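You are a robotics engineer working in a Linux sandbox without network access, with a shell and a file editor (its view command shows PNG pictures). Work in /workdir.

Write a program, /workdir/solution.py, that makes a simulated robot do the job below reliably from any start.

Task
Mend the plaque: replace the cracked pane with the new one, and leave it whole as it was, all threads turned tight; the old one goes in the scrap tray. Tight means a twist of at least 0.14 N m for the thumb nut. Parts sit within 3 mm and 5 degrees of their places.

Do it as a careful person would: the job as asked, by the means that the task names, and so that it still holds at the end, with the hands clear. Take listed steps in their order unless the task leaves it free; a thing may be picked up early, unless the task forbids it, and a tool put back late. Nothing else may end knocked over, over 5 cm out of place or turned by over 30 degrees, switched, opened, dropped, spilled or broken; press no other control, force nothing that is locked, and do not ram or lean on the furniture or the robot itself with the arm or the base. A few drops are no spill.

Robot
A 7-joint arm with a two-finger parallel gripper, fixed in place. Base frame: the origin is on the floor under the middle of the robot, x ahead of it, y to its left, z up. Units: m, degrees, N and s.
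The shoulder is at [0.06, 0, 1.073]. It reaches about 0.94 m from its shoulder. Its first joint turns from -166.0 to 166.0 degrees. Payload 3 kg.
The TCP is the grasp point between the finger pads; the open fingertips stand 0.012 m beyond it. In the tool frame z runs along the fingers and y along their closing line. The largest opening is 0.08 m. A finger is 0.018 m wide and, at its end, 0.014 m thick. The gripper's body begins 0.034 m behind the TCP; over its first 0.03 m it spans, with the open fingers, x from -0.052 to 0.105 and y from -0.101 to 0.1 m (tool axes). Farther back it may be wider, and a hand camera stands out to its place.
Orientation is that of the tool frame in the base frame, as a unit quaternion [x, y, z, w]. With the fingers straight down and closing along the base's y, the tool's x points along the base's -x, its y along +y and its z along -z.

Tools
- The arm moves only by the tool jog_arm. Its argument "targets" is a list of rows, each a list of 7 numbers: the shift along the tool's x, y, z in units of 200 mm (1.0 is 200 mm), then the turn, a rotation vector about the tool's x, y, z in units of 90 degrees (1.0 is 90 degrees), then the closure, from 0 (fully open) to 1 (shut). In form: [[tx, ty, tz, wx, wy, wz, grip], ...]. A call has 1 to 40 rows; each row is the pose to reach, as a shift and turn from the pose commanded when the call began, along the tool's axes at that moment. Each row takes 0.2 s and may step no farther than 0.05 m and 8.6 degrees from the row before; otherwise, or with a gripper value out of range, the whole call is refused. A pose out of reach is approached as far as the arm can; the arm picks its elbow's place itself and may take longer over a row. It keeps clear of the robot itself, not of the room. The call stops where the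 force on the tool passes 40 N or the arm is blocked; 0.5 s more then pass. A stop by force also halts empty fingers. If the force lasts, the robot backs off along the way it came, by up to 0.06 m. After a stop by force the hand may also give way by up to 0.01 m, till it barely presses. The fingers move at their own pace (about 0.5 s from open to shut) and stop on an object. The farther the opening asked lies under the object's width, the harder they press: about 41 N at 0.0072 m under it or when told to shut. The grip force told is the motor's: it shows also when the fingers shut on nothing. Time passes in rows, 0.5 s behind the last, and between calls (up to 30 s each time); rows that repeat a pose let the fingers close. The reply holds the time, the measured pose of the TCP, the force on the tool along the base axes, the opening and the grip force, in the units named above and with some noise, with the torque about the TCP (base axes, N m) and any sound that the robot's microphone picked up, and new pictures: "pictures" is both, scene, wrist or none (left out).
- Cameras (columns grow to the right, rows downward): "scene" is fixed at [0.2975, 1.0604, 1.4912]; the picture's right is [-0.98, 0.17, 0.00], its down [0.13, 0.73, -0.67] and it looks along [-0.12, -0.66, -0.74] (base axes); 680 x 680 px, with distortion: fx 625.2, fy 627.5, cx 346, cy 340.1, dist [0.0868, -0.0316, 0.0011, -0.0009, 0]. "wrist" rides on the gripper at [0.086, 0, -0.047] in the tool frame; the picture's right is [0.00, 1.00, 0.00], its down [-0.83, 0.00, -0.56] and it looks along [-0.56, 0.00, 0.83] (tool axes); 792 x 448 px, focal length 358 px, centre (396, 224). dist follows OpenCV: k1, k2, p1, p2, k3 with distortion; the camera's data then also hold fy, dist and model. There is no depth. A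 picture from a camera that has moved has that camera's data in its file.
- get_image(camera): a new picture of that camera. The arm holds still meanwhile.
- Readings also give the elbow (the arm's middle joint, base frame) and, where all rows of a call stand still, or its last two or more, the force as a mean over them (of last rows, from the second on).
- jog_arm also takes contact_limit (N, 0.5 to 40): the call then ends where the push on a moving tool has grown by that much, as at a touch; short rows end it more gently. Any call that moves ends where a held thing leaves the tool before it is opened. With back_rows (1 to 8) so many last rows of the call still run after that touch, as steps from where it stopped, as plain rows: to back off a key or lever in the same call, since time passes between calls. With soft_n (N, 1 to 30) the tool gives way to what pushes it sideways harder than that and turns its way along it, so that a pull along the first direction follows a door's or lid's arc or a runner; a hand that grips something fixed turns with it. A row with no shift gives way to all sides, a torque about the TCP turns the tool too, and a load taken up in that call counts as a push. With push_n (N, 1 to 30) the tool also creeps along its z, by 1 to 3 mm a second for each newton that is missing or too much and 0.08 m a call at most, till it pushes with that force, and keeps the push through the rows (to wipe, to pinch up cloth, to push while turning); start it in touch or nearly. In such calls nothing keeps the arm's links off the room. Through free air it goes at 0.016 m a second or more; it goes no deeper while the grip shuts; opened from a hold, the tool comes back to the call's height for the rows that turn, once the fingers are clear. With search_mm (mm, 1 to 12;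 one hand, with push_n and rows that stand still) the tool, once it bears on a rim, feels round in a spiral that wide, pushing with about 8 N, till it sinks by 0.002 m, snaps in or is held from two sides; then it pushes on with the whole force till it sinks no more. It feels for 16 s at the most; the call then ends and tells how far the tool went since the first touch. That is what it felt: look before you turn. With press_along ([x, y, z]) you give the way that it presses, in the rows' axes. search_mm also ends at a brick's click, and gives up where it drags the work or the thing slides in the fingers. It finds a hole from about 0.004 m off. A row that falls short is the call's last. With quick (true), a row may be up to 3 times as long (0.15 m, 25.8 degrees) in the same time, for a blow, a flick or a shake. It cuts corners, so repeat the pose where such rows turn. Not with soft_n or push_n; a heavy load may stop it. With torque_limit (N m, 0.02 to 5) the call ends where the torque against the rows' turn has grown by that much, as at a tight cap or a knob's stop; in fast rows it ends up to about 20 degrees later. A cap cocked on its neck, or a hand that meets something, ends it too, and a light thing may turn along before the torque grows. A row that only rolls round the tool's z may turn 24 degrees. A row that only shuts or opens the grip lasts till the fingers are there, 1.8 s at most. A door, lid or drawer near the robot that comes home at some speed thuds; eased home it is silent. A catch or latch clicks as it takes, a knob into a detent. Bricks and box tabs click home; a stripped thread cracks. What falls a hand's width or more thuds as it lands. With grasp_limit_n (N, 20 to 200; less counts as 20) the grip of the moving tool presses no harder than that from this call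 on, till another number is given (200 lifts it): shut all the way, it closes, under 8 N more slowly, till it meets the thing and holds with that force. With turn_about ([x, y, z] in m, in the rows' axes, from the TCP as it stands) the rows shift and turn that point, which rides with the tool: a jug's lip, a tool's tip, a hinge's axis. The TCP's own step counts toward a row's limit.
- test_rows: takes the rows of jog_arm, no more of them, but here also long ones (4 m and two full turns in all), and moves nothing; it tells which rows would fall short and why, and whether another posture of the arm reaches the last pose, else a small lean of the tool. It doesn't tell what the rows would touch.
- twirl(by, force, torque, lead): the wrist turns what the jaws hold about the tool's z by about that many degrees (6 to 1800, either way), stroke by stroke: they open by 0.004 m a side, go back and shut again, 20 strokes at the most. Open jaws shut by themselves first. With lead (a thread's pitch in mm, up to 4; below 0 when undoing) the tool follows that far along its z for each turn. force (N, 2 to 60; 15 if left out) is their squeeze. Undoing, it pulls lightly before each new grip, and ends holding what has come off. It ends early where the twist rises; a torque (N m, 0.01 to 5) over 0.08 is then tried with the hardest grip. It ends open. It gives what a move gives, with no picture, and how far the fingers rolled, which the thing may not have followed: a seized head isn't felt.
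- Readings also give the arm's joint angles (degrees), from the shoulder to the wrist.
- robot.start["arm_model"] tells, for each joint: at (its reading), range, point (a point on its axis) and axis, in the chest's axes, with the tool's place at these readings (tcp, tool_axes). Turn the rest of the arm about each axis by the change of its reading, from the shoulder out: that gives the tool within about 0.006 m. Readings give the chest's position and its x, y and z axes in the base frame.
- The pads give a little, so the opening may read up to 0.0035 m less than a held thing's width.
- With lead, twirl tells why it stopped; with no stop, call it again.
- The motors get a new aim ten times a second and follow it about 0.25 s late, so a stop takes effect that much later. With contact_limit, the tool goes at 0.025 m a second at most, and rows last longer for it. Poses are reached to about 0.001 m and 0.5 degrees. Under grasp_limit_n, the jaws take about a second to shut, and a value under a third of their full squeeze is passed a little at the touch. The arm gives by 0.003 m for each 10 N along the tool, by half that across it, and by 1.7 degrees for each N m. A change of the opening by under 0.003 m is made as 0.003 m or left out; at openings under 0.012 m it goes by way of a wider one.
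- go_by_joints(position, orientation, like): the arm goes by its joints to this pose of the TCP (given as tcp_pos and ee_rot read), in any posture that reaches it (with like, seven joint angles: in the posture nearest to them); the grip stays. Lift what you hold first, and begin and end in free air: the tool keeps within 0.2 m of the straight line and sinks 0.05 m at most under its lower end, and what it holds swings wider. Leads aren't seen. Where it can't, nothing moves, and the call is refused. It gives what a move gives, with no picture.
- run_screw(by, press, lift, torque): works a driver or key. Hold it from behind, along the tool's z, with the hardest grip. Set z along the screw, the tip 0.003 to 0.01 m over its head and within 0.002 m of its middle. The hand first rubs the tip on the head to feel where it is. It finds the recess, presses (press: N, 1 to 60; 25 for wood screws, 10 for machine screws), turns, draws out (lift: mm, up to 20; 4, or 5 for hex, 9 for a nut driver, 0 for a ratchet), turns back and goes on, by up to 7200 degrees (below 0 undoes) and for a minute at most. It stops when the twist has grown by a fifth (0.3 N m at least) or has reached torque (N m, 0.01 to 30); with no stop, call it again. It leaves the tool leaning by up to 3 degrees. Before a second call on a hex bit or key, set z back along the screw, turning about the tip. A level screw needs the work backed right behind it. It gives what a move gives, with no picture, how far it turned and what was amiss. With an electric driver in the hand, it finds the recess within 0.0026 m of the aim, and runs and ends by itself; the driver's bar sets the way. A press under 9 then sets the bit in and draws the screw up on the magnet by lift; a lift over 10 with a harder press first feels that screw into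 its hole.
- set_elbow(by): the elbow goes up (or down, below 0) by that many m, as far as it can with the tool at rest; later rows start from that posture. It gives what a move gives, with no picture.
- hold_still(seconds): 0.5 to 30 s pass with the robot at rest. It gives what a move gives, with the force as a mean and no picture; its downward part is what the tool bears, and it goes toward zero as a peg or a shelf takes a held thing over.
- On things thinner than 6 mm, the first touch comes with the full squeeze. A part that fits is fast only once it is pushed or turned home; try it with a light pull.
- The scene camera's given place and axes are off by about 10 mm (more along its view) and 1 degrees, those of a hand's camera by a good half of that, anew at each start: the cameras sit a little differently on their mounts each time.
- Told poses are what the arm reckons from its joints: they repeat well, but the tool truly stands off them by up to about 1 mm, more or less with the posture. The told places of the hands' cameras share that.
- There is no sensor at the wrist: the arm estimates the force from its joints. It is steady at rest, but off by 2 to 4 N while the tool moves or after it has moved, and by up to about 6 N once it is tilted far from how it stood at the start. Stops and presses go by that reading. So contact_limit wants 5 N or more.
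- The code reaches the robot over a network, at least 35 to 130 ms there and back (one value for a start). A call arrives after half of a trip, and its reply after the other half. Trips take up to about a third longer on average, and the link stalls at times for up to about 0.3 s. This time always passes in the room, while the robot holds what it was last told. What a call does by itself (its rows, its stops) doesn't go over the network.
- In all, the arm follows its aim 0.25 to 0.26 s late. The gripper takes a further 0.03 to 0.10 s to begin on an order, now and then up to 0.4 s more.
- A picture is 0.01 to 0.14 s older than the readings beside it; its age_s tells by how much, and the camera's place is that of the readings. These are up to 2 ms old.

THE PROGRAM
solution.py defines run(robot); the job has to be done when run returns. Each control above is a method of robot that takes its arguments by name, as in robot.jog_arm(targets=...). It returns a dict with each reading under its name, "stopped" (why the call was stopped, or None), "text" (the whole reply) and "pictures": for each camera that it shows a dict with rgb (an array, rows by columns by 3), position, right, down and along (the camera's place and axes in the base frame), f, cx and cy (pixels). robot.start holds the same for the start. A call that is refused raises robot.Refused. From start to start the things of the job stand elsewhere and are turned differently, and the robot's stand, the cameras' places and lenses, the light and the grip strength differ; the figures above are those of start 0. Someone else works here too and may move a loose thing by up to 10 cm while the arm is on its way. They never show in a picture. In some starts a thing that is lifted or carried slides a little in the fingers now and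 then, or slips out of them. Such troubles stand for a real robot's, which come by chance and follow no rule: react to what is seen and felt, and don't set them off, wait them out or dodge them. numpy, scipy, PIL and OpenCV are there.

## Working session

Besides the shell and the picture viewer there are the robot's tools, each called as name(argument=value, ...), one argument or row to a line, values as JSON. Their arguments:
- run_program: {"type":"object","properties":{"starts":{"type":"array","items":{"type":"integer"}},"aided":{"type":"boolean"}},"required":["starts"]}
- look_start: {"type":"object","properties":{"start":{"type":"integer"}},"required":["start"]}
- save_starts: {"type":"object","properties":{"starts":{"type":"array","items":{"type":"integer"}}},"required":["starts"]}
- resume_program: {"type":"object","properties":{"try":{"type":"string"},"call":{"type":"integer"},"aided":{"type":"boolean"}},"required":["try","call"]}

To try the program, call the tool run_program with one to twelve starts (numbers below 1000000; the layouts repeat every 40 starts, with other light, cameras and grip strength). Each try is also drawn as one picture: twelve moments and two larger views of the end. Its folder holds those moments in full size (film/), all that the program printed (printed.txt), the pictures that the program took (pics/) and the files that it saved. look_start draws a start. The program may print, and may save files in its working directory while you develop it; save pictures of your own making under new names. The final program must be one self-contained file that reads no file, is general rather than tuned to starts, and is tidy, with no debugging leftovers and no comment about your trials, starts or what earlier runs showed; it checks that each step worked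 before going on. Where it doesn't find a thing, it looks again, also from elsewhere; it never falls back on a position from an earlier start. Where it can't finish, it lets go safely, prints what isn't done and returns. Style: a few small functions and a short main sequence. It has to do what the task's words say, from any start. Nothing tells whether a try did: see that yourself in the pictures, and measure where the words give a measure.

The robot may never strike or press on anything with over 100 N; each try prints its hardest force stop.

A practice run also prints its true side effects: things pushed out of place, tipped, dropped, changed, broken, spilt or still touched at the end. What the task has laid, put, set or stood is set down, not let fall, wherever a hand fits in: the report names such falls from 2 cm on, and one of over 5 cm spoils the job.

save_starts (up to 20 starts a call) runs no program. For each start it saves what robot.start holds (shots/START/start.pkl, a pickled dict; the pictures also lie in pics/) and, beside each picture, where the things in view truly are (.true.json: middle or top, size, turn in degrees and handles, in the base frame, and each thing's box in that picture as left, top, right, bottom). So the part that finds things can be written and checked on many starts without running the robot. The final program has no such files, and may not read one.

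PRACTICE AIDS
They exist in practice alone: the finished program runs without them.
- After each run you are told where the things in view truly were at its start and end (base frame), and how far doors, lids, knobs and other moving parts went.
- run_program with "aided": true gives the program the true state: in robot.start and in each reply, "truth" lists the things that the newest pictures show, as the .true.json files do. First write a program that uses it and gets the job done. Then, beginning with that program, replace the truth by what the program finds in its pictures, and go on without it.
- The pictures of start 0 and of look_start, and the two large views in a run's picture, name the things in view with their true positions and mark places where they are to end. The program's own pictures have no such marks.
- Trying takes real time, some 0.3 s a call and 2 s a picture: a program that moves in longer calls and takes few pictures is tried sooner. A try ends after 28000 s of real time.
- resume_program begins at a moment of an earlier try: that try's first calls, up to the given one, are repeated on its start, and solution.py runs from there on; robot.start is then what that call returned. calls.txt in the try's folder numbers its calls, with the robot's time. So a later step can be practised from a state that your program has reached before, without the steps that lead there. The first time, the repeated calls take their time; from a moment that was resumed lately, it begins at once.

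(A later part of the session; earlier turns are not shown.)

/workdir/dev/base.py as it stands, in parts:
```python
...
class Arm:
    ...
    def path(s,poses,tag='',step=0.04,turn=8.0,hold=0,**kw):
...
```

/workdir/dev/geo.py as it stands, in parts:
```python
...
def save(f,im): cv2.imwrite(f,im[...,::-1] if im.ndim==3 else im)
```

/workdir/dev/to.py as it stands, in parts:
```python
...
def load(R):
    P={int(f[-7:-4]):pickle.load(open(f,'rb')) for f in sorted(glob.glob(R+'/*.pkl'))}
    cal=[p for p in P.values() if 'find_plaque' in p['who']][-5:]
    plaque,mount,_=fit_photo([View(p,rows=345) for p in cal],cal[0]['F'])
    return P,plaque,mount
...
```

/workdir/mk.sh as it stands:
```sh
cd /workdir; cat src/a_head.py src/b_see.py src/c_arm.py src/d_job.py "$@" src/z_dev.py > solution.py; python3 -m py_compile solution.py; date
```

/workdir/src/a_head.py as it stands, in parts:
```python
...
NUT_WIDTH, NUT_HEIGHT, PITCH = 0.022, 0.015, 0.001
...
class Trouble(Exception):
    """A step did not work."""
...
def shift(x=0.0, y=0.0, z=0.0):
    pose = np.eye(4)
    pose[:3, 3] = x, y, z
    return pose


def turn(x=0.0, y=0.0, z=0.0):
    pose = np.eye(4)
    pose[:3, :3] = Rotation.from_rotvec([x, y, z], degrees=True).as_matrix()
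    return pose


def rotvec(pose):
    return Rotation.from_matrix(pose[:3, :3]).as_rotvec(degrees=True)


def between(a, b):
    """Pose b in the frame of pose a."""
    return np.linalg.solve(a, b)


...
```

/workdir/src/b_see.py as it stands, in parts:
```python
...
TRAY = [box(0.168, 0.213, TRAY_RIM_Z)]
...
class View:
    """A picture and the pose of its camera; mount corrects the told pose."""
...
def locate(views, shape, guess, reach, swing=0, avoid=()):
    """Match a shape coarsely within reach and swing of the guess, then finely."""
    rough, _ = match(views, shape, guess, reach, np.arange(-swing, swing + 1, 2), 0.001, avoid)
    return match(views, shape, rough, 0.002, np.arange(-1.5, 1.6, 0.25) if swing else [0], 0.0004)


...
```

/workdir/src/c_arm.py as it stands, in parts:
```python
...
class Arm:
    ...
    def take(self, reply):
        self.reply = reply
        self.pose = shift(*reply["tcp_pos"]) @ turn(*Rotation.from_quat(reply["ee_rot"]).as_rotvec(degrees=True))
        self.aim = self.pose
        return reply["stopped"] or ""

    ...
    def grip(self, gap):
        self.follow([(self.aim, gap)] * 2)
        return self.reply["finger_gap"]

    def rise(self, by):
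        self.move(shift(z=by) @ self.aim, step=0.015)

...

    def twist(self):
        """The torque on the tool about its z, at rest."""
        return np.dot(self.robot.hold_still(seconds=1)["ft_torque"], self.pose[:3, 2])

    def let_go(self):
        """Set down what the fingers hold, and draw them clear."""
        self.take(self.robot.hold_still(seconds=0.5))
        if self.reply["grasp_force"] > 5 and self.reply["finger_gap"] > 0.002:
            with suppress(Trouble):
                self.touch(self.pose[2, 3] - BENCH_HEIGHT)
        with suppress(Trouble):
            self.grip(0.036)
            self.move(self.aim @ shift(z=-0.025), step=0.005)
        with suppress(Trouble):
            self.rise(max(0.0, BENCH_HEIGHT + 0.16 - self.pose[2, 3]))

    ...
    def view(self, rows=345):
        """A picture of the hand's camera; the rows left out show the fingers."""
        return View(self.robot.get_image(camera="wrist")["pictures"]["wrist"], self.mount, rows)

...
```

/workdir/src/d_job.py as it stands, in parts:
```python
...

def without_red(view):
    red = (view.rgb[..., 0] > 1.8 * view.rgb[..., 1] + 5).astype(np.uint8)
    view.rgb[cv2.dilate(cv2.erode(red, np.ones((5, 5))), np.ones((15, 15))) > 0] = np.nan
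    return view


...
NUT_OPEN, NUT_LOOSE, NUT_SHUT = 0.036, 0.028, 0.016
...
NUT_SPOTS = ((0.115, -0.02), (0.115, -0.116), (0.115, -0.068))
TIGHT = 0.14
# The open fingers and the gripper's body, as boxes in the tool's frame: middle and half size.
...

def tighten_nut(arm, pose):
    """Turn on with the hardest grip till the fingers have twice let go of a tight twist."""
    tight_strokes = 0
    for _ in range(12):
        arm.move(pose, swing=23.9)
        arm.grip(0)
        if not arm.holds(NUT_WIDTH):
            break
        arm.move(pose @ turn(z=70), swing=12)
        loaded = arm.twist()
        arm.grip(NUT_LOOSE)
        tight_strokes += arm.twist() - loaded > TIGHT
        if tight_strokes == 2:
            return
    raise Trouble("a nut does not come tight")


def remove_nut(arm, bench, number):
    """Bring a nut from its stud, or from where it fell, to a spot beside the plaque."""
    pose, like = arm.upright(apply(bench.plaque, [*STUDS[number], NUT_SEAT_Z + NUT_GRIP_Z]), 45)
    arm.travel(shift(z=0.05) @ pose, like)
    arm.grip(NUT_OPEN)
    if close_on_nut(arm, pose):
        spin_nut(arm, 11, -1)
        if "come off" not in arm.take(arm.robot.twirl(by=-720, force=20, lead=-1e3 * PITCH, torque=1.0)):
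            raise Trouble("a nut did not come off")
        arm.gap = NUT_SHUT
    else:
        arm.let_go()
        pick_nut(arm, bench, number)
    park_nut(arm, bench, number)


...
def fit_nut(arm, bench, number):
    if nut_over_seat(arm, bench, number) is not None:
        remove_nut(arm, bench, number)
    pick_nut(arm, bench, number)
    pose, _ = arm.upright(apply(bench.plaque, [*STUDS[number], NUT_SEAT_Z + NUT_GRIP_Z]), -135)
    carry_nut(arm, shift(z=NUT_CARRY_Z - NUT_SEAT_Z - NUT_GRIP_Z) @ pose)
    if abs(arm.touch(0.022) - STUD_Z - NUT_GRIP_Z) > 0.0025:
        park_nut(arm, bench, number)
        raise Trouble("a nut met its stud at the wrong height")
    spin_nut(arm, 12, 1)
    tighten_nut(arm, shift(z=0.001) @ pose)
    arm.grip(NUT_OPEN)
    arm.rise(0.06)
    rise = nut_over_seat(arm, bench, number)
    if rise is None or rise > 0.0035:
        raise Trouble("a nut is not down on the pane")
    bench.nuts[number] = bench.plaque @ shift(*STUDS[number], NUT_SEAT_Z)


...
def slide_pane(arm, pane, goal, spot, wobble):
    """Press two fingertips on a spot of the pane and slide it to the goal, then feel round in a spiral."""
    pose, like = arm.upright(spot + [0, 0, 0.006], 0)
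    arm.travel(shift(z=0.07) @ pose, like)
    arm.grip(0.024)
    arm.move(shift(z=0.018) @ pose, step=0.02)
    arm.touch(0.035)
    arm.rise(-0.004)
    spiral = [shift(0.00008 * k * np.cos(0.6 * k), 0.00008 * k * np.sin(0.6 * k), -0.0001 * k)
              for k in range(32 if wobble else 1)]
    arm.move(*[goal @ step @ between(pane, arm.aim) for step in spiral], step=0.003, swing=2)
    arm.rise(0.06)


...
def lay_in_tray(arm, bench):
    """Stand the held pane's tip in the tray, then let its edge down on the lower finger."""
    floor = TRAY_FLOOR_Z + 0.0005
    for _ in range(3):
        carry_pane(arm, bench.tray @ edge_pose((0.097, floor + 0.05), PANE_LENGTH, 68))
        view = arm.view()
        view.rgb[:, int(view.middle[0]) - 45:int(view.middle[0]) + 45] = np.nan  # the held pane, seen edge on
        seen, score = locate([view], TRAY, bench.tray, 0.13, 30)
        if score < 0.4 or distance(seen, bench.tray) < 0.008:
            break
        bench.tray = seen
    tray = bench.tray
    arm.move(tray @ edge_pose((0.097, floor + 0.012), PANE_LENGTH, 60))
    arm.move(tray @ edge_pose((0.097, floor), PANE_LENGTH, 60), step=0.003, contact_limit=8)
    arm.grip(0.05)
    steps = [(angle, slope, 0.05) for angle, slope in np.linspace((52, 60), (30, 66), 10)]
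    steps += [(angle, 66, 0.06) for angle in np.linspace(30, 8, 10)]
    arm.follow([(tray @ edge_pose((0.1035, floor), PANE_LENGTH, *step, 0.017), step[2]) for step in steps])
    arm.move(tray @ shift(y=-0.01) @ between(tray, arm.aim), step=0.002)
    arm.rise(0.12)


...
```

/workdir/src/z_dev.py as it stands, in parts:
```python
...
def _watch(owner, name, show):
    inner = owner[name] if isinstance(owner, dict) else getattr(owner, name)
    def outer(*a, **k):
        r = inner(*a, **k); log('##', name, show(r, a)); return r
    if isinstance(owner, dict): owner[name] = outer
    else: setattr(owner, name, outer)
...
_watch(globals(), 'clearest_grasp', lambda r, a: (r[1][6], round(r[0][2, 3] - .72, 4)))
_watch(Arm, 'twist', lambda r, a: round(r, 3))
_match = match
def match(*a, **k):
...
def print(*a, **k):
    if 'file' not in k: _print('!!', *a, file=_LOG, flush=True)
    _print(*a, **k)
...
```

```bash
cd /workdir && cat dev/to.py dev/m.py dev/e3.py dev/mount20.py; ls dev
```

```text
import pickle,glob,sys,numpy as np,re
exec(''.join(open(f'/workdir/src/{n}.py').read() for n in ('a_head','b_see')))
np.set_printoptions(precision=2,suppress=True,linewidth=200)
def load(R):
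    P={int(f[-7:-4]):pickle.load(open(f,'rb')) for f in sorted(glob.glob(R+'/*.pkl'))}
    cal=[p for p in P.values() if 'find_plaque' in p['who']][-5:]
    plaque,mount,_=fit_photo([View(p,rows=345) for p in cal],cal[0]['F'])
    return P,plaque,mount
def one(R):
    P,plaque,mount=load(R); out=[R[-8:]]
    V=lambda ps:[View(p,mount,345) for p in ps]
    ag=[p for p in P.values() if 'again' in p['who']]
    last=list(P.values())[-2:]
    for vs in (V(last),V(ag[:2])):
        for st in STUDS:
            zs=np.arange(-.002,.008,.0005)
            sc=[match(vs,nut_shape(.038+z),plaque@shift(*st),.003,[0],.0004)[1] for z in zs]
            out.append(f'{zs[np.argmax(sc)]*1e3:.1f}:{max(sc):.2f}')
        out.append('|')
    vs=V([p for p in P.values() if p['who']=='look'][:2])
    tray,s=locate(vs,TRAY,plaque@shift(.24),.12,30); out.append(f'tray {s:.2f}')
    out.append(np.array([locate(vs,pane_shape(z),tray,.06,20)[1] for z in (.004,.012,.02)]))
    p=[p for p in P.values() if p['who']=='lay_in_tray'][0]
    t2,s=locate([View(p,mount,345)],TRAY,tray,.12,30); out.append(f'held {s:.2f} {between(tray,t2)[:2,3]*1e3}')
    vs=V([p for p in P.values() if 'lift_new' in p['who']][:2])
    b,s=locate(vs,BLOCK,plaque@shift(-.2),.12,30); out.append(f'block {s:.2f} {between(plaque,b)[:2,3]*1e3} {rotvec(between(plaque,b))[2]:.1f}')
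    out.append(np.array([locate(V(ag[2:4]),pane_shape(z),plaque,.06,20)[1] for z in (SEAT_Z,.039,STUD_Z)]))
    return ' '.join(map(str,out))
if __name__=='__main__':
    from multiprocessing import Pool
    for l in Pool(6).map(one,[f'/workdir/runs/018_start{s}' for s in (1,2,3,6,8,9,10,11,12,14,15)]): print(l)
import sys,glob,pickle,numpy as np
from PIL import Image
R=sys.argv[1]
R=sorted(glob.glob('/workdir/runs/*'))[int(R)] if R.startswith('-') else sorted(glob.glob(f'/workdir/runs/{R}*'))[0]
cols=int(sys.argv[2]); ims=[Image.fromarray(pickle.load(open(f'{R}/{n}.pkl','rb'))['rgb']) for n in sys.argv[3:]]
w=max(i.width for i in ims); h=max(i.height for i in ims)
M=Image.new('RGB',(cols*w,-(-len(ims)//cols)*h))
for k,i in enumerate(ims): M.paste(i,((k%cols)*w,(k//cols)*h))
M.save('/workdir/pics/m.jpg',quality=92)
def run(robot):
    arm=Arm(robot); arm.mount=np.array(MOUNT)
    F=robot.F; bench=SimpleNamespace(plaque=F,tray=F@shift(.24),nuts={0:F@shift(*NUT_SPOTS[0]),1:F@shift(*NUT_SPOTS[1])})
    def truth():
        return [t for t in arm.reply['truth'] if t['name']=='thumb nut']
    def leaning(point,lean):
        x,y,_=point-arm.shoulder
        return shift(*point)@turn(z=np.degrees(np.arctan2(y,x)))@turn(y=180-lean)@turn(z=180)
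    nut=F@shift(.1018,-.0995)
    pose,like=arm.upright(apply(nut,[0,0,NUT_GRIP_Z]),-45)
    arm.travel(shift(z=.09)@pose,like); arm.move(shift(z=.025)@pose,step=.02); log(close_on_nut(arm,pose))
    block=F@shift(-.2,-.005); top=apply(block,[0,-.015,BLOCK_Z])
    for k in range(2):
        carry_nut(arm,arm.upright(top+[0,0,.06],-170)[0],leaning(top+[0,0,.026],70))
        arm.touch(.016); robot.get_image(camera='scene')
        arm.grip(.028); arm.move(arm.aim@shift(z=-.005),shift(z=.04)@arm.aim,step=.005); arm.rise(.06)
        arm.look(shift(z=-BLOCK_Z)@shift(*top),.17)
        arm.take(robot.hold_still(seconds=.5))
        t=min(truth(),key=lambda t:np.linalg.norm(t['centre']-top)); log(t)
        if k: break
        pose,like=arm.upright(np.r_[t['centre'][:2],top[2]+NUT_GRIP_Z],-180)
        arm.travel(shift(z=.09)@pose,like); arm.grip(NUT_OPEN); arm.move(shift(z=.025)@pose,step=.02); arm.view(); log(close_on_nut(arm,pose))
MOUNT=[[0.9999755253342504, 0.0066409926038112155, -0.0022013517952110544, -0.0005665716024113727], [-0.006649701348445151, 0.9999699992579729, -0.003972663588361222, -0.0017604251499850627], [0.002174903323515998, 0.003987204690748779, 0.9999896859439539, -0.0038039130556804528], [0.0, 0.0, 0.0, 1.0]]
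base.py
e1.py
e2.py
e3.py
e4.py
e5.py
e6.py
fk4.py
geo.py
kin.py
m.py
mount20.py
reach.py
s1.py
s2.py
s3.py
t.py
tc.py
tcal.py
tcal2.py
tcal3.py
to.py
to2.py
to3.py
tp.py
tri.py
```

```bash
cd /workdir && cat > dev/tt.py <<'E'
import sys; sys.path.insert(0,'dev')
from to import *
from PIL import Image
ims=[]
for R in sorted(glob.glob('/workdir/runs/026_*')):
    for f in sorted(glob.glob(R+'/*.pkl')):
        p=pickle.load(open(f,'rb'))
        if 'lay_in_tray' in p['who']: ims.append(Image.fromarray(p['rgb']).resize((396,224))); break
M=Image.new('RGB',(396*4,224*3))
for k,i in enumerate(ims[:12]): M.paste(i,((k%4)*396,(k//4)*224))
M.save('pics/m.jpg',quality=90)
E
python3 dev/tt.py
```

```text
(no output)
```

View /workdir/pics/m.jpg

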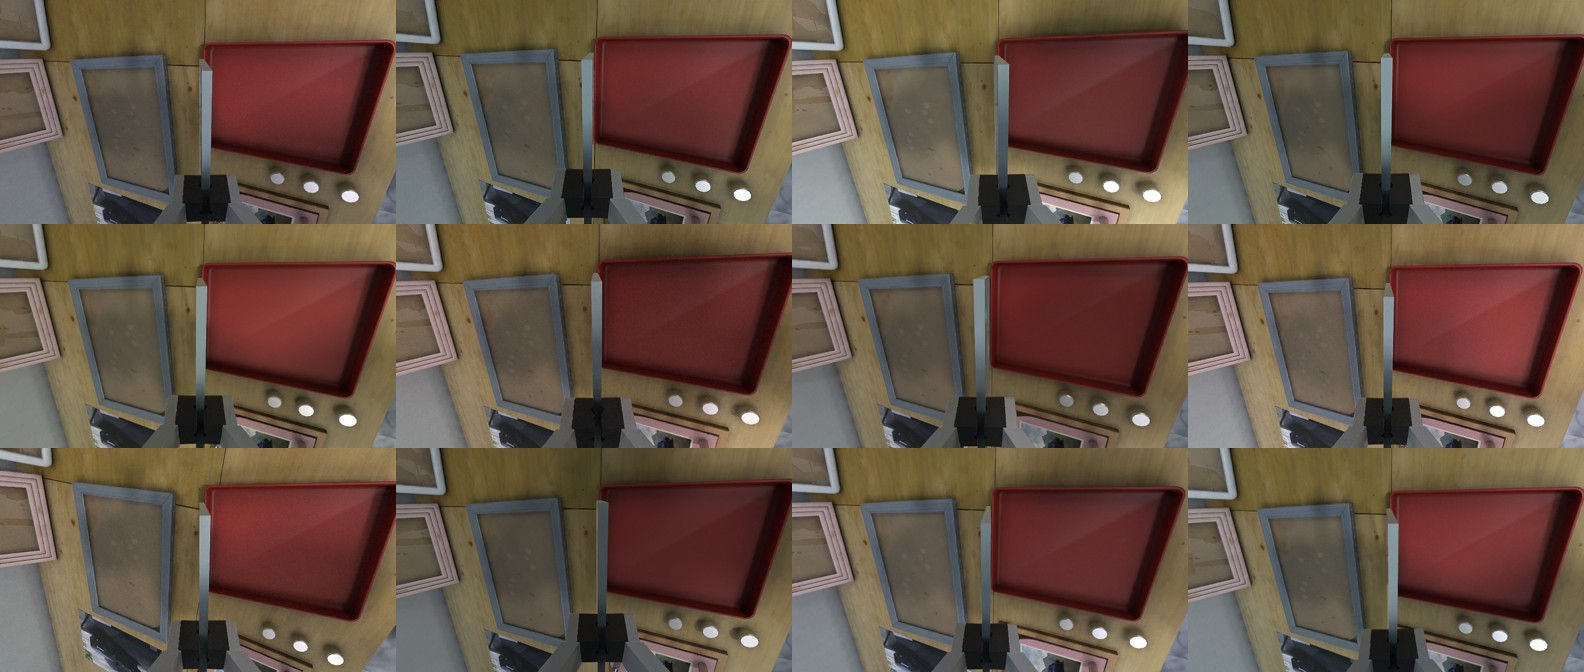

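```bash
cd /workdir && cat > dev/tt.py <<'E'
import sys; sys.path.insert(0,'dev')
from to import *
def red(view): return (view.rgb[..., 0] > 1.8 * view.rgb[..., 1] + 5).astype(np.uint8)
def sil(view):
    m=cv2.morphologyEx(red(view),cv2.MORPH_CLOSE,np.ones((9,9)))
    view.rgb=np.dstack([m*200.]*3).astype(np.float32); return view
def one(R):
    try: P,plaque,mount=load(R)
    except Exception as e: return R+' '+str(e)
    ps=[p for p in P.values() if 'lay_in_tray' in p['who']]
    if not ps: return R
    p=ps[0]; t=[t for t in p['truth'] if t['name']=='scrap tray'][0]
    T=shift(*t['centre'][:2],.72)@turn(z=t['yaw'])
    for k in range(4):
        if abs(rotvec(between(plaque,T))[2])>45: T=T@turn(z=90)
    out=[R[-11:]]
    rng=np.random.default_rng(0)
    v=sil(View(p,mount,345)); v.rgb[:, int(v.middle[0]) - 45:int(v.middle[0]) + 45] = np.nan
    for k in range(2):
        g=T@shift(*rng.uniform(-.07,.07,2)*k)
        s,sc=locate([v],TRAY,g,.13,30); w=between(T,s); out.append(f'{w[:2,3]*1e3} {rotvec(w)[2]:.1f} {sc:.2f} |')
    ps=[p for p in P.values() if 'find_tray' in p['who']][:2]
    if ps:
      for f in (sil,lambda v:v):
        s,sc=locate([f(View(p,mount,345)) for p in ps],TRAY,plaque@shift(.24),.13,30); w=between(T,s); out.append(f'{w[:2,3]*1e3} {rotvec(w)[2]:.1f} {sc:.2f} |')
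    return ' '.join(out)
from multiprocessing import Pool
for l in Pool(2).map(one,sorted(glob.glob('/workdir/runs/026_*'))): print(l)
E
python3 dev/tt.py
```

```text
026_start12 [1.2 0. ] 0.0 0.59 | [0.94 0.91] 0.3 0.59 | [0.23 0.37] -0.0 0.71 | [0.83 0.57] 0.2 0.75 |
026_start13 [ 0.4 -0.2] 0.0 0.59 | [ 0.52 -0.26] 0.5 0.59 | [-1.01  0.21] 0.3 0.66 | [-0.41  0.62] 0.5 0.69 |
026_start15 [ 1.6 -0.2] 0.0 0.56 | [ 1.54 -0.09] 0.0 0.56 | [0.92 0.13] -0.1 0.62 | [0.72 0.53] -0.1 0.65 |
026_start16 [1.4 1.6] 0.0 0.55 | [1.34 1.51] 0.0 0.56 | [0.07 1.07] -0.3 0.65 | [0.27 1.47] -0.1 0.68 |
026_start17 [ 0.8 -0.8] 0.0 0.58 | [ 0.94 -0.89] 0.0 0.59 | [-0.06 -0.7 ] -0.1 0.67 | [-0.06 -0.3 ] -0.1 0.71 |
026_start18 [-0.8 -0.4] 0.3 0.58 | [-0.46 -1.29] 0.0 0.58 | [-0.52  0.08] 0.0 0.64 | [-0.92  0.68] 0.0 0.64 |
026_start19 [0.2 0. ] 0.0 0.58 | [0.34 0.51] 0.0 0.58 | [ 0.22 -0.48] 0.1 0.63 | [-0.38 -0.08] -0.2 0.64 |
026_start20 [ 1.6 -0. ] 0.0 0.59 | [1.54 0.91] 0.0 0.59 | [0.28 0.04] -0.2 0.69 | [0.08 0.04] -0.2 0.74 |
/026_start3 [ 2.2 -1.2] -0.5 0.56 | [ 2.34 -1.49] -0.5 0.56 | [-0.91  0.03] -0.4 0.61 | [ 0.48 -0.13] -0.1 0.70 |
/026_start4 [ 1.2 -1.2] 0.0 0.60 | [ 1.14 -1.09] 0.0 0.60 | [ 0.44 -0.98] -0.0 0.63 | [ 0.64 -0.38] -0.0 0.65 |
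/026_start6 [1.6 1. ] -0.2 0.60 | [1.34 0.91] -0.2 0.60 | [0.08 0.23] -0.1 0.65 | [0.08 0.43] -0.3 0.66 |
/026_start7 [ 0.4 -1.2] 0.0 0.58 | [ 0.54 -0.49] 0.0 0.58 | [-0.92 -0.38] 0.0 0.71 | [-1.32 -0.78] 0.0 0.75 |
```

```bash
cd /workdir && python3 - <<'E'
import re
p='src/d_job.py'; s=open(p).read()
s=s.replace('''def without_red(view):
    red = (view.rgb[..., 0] > 1.8 * view.rgb[..., 1] + 5).astype(np.uint8)
    view.rgb[cv2.dilate(cv2.erode(red, np.ones((5, 5))), np.ones((15, 15))) > 0] = np.nan
    return view
''','''def red(view):
    return (view.rgb[..., 0] > 1.8 * view.rgb[..., 1] + 5).astype(np.uint8)


def without_red(view):
    view.rgb[cv2.dilate(cv2.erode(red(view), np.ones((5, 5))), np.ones((15, 15))) > 0] = np.nan
    return view


def only_red(view):
    view.rgb[:] = 200 * cv2.morphologyEx(red(view), cv2.MORPH_CLOSE, np.ones((9, 9)))[..., None]
    return view
''')
s=s.replace('''        view = arm.view()
        view.rgb[:, int''','''        view = only_red(arm.view())
        view.rgb[:, int''')
a=s.index('def tighten_nut'); b=s.index('def remove_nut')
s=s[:a]+'''def tighten_nut(arm):
    for _ in range(4):
        if "torque asked" in arm.take(arm.robot.twirl(by=360, force=20, lead=1e3 * PITCH, torque=TIGHT)):
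            return
    raise Trouble("a nut does not come tight")


'''+s[b:]
s=s.replace('TIGHT = 0.14','TIGHT = 0.2')
s=s.replace('''    tighten_nut(arm, shift(z=0.001) @ pose)
    arm.grip(NUT_OPEN)
    arm.rise(0.06)''','''    tighten_nut(arm)
    arm.grip(NUT_OPEN)
    arm.rise(0.12)''')
s=s.replace('arm.rise(-0.004)','arm.rise(-0.003)').replace('-0.0001 * k)','-0.00005 * k)')
s=s.replace('for step in spiral], step=0.003, swing=2)','for step in spiral], step=0.003, swing=2, contact_limit=30)')
open(p,'w').write(s)
p='src/c_arm.py'; s=open(p).read()
a=s.index('    def twist(self)'); b=s.index('    def let_go')
s=s[:a]+s[b:]; open(p,'w').write(s)
p='src/z_dev.py'; s=open(p).read()
s=s.replace("_watch(Arm, 'twist', lambda r, a: round(r, 3))\n",''); open(p,'w').write(s)
E
./mk.sh; grep -n "left the tool" -B4 -A3 runs/026_start20/log.txt | cut -c1-230; ls runs/026_start20 | grep -v pkl; python3 -c "
import pickle,glob
s=pickle.load(open(sorted(glob.glob('/workdir/shots/*/start.pkl'))[0],'rb')); print(s['arm_model']['range'])"
```

```text
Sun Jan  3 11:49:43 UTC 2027
426-276 view<pick_nut<fit_nut PIC
427-## match (114.3,-68.4 y-0.7) 0.75
428-277 close_on_nut<pick_nut<fit_nut jog_ t780 [115.2 -68.   15.1] F [1. 1. 1.] Tz 0.16 g 36.4 0 q 45 33 6 133 -13 15 -36 
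429-278 grip<close_on_nut<pick_nut<fit_nut jog_ t782 [115.2 -68.1  14.3] F [1. 0. 1.] Tz 0.17 g 21.3 23 q 45 33 6 133 -13 14 -36 
430:279 carry_nut<fit_nut jog_ t783 [ 82.2 -68.8  73.4] F [ 1.  0. -2.] Tz 0.13 g 15.4 0 q 40 25 14 134 -16 22 -52 stopped in row 6: the held thing left the tool; the commanded pose is now the measured one
431-      >> N(101.8,-99.5,7 y133 t180 h15)
432:!! fit_nut: stopped in row 6: the held thing left the tool; the commanded pose is now the measured one
433-280 let_go hold t784 [ 81.9 -68.9  73.6] F [ 0.  1. -2.] Tz 0.11 g 15.4 0 q 40 25 14 134 -16 22 -52 
434-281 grip<let_go jog_ t785 [ 81.9 -68.9  73.6] F [ 0.  1. -2.] Tz 0.11 g 36.4 0 q 40 25 14 134 -16 22 -52 
435-282 let_go jog_ t787 [ 82.  -68.4  98.7] F [ 1.  1. -2.] Tz 0.17 g 36.4 0 q 39 21 16 135 -14 25 -53 
--
466-## match (101.7,-97.7 y0.6) 0.53
467-300 close_on_nut<pick_nut<fit_nut jog_ t817 [101.1 -98.5  14.5] F [1. 2. 0.] Tz 0.11 g 36.4 0 q 63 31 -6 138 15 12 -41 
468-301 grip<close_on_nut<pick_nut<fit_nut jog_ t818 [101.  -98.5  14.5] F [1. 2. 0.] Tz 0.1 g 21.6 23 q 63 31 -6 138 15 12 -41 
469-      >> N(101.8,-99.5,8 y133 t180 h15) N(115.3,-19.6,7 y-57 t0 h15)
470:302 carry_nut<fit_nut jog_ t820 [ 86.5 -95.8  73.6] F [ 1.  1. -1.] Tz 0.17 g 15.7 0 q 66 22 -8 140 10 19 -48 stopped in row 5: the held thing left the tool; the commanded pose is now the measured one
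471-      >> N(135.8,-76.8,7 y120 t0 h15) N(116.7,-117.1,7 y-56 t0 h15)
472:!! fit_nut: stopped in row 5: the held thing left the tool; the commanded pose is now the measured one
473-303 let_go hold t821 [ 86.5 -95.8  73.6] F [ 1.  1. -1.] Tz 0.15 g 15.7 0 q 66 22 -8 140 10 19 -48 
474-304 grip<let_go jog_ t822 [ 86.5 -95.8  73.6] F [ 1.  1. -1.] Tz 0.15 g 35.6 0 q 66 22 -8 140 10 19 -48 
475-305 let_go jog_ t824 [ 85.9 -95.6  98.7] F [ 0.  2. -3.] Tz 0.12 g 35.6 0 q 67 18 -10 140 8 22 -46 
calls.txt
film
film.png
log.txt
pics
printed.txt
solution.py
[[-164.0, 164.0], [-99.0, 99.0], [-164.0, 164.0], [6.0, 174.0], [-164.0, 164.0], [-33.0, 179.0], [-209.0, 119.0]]
```

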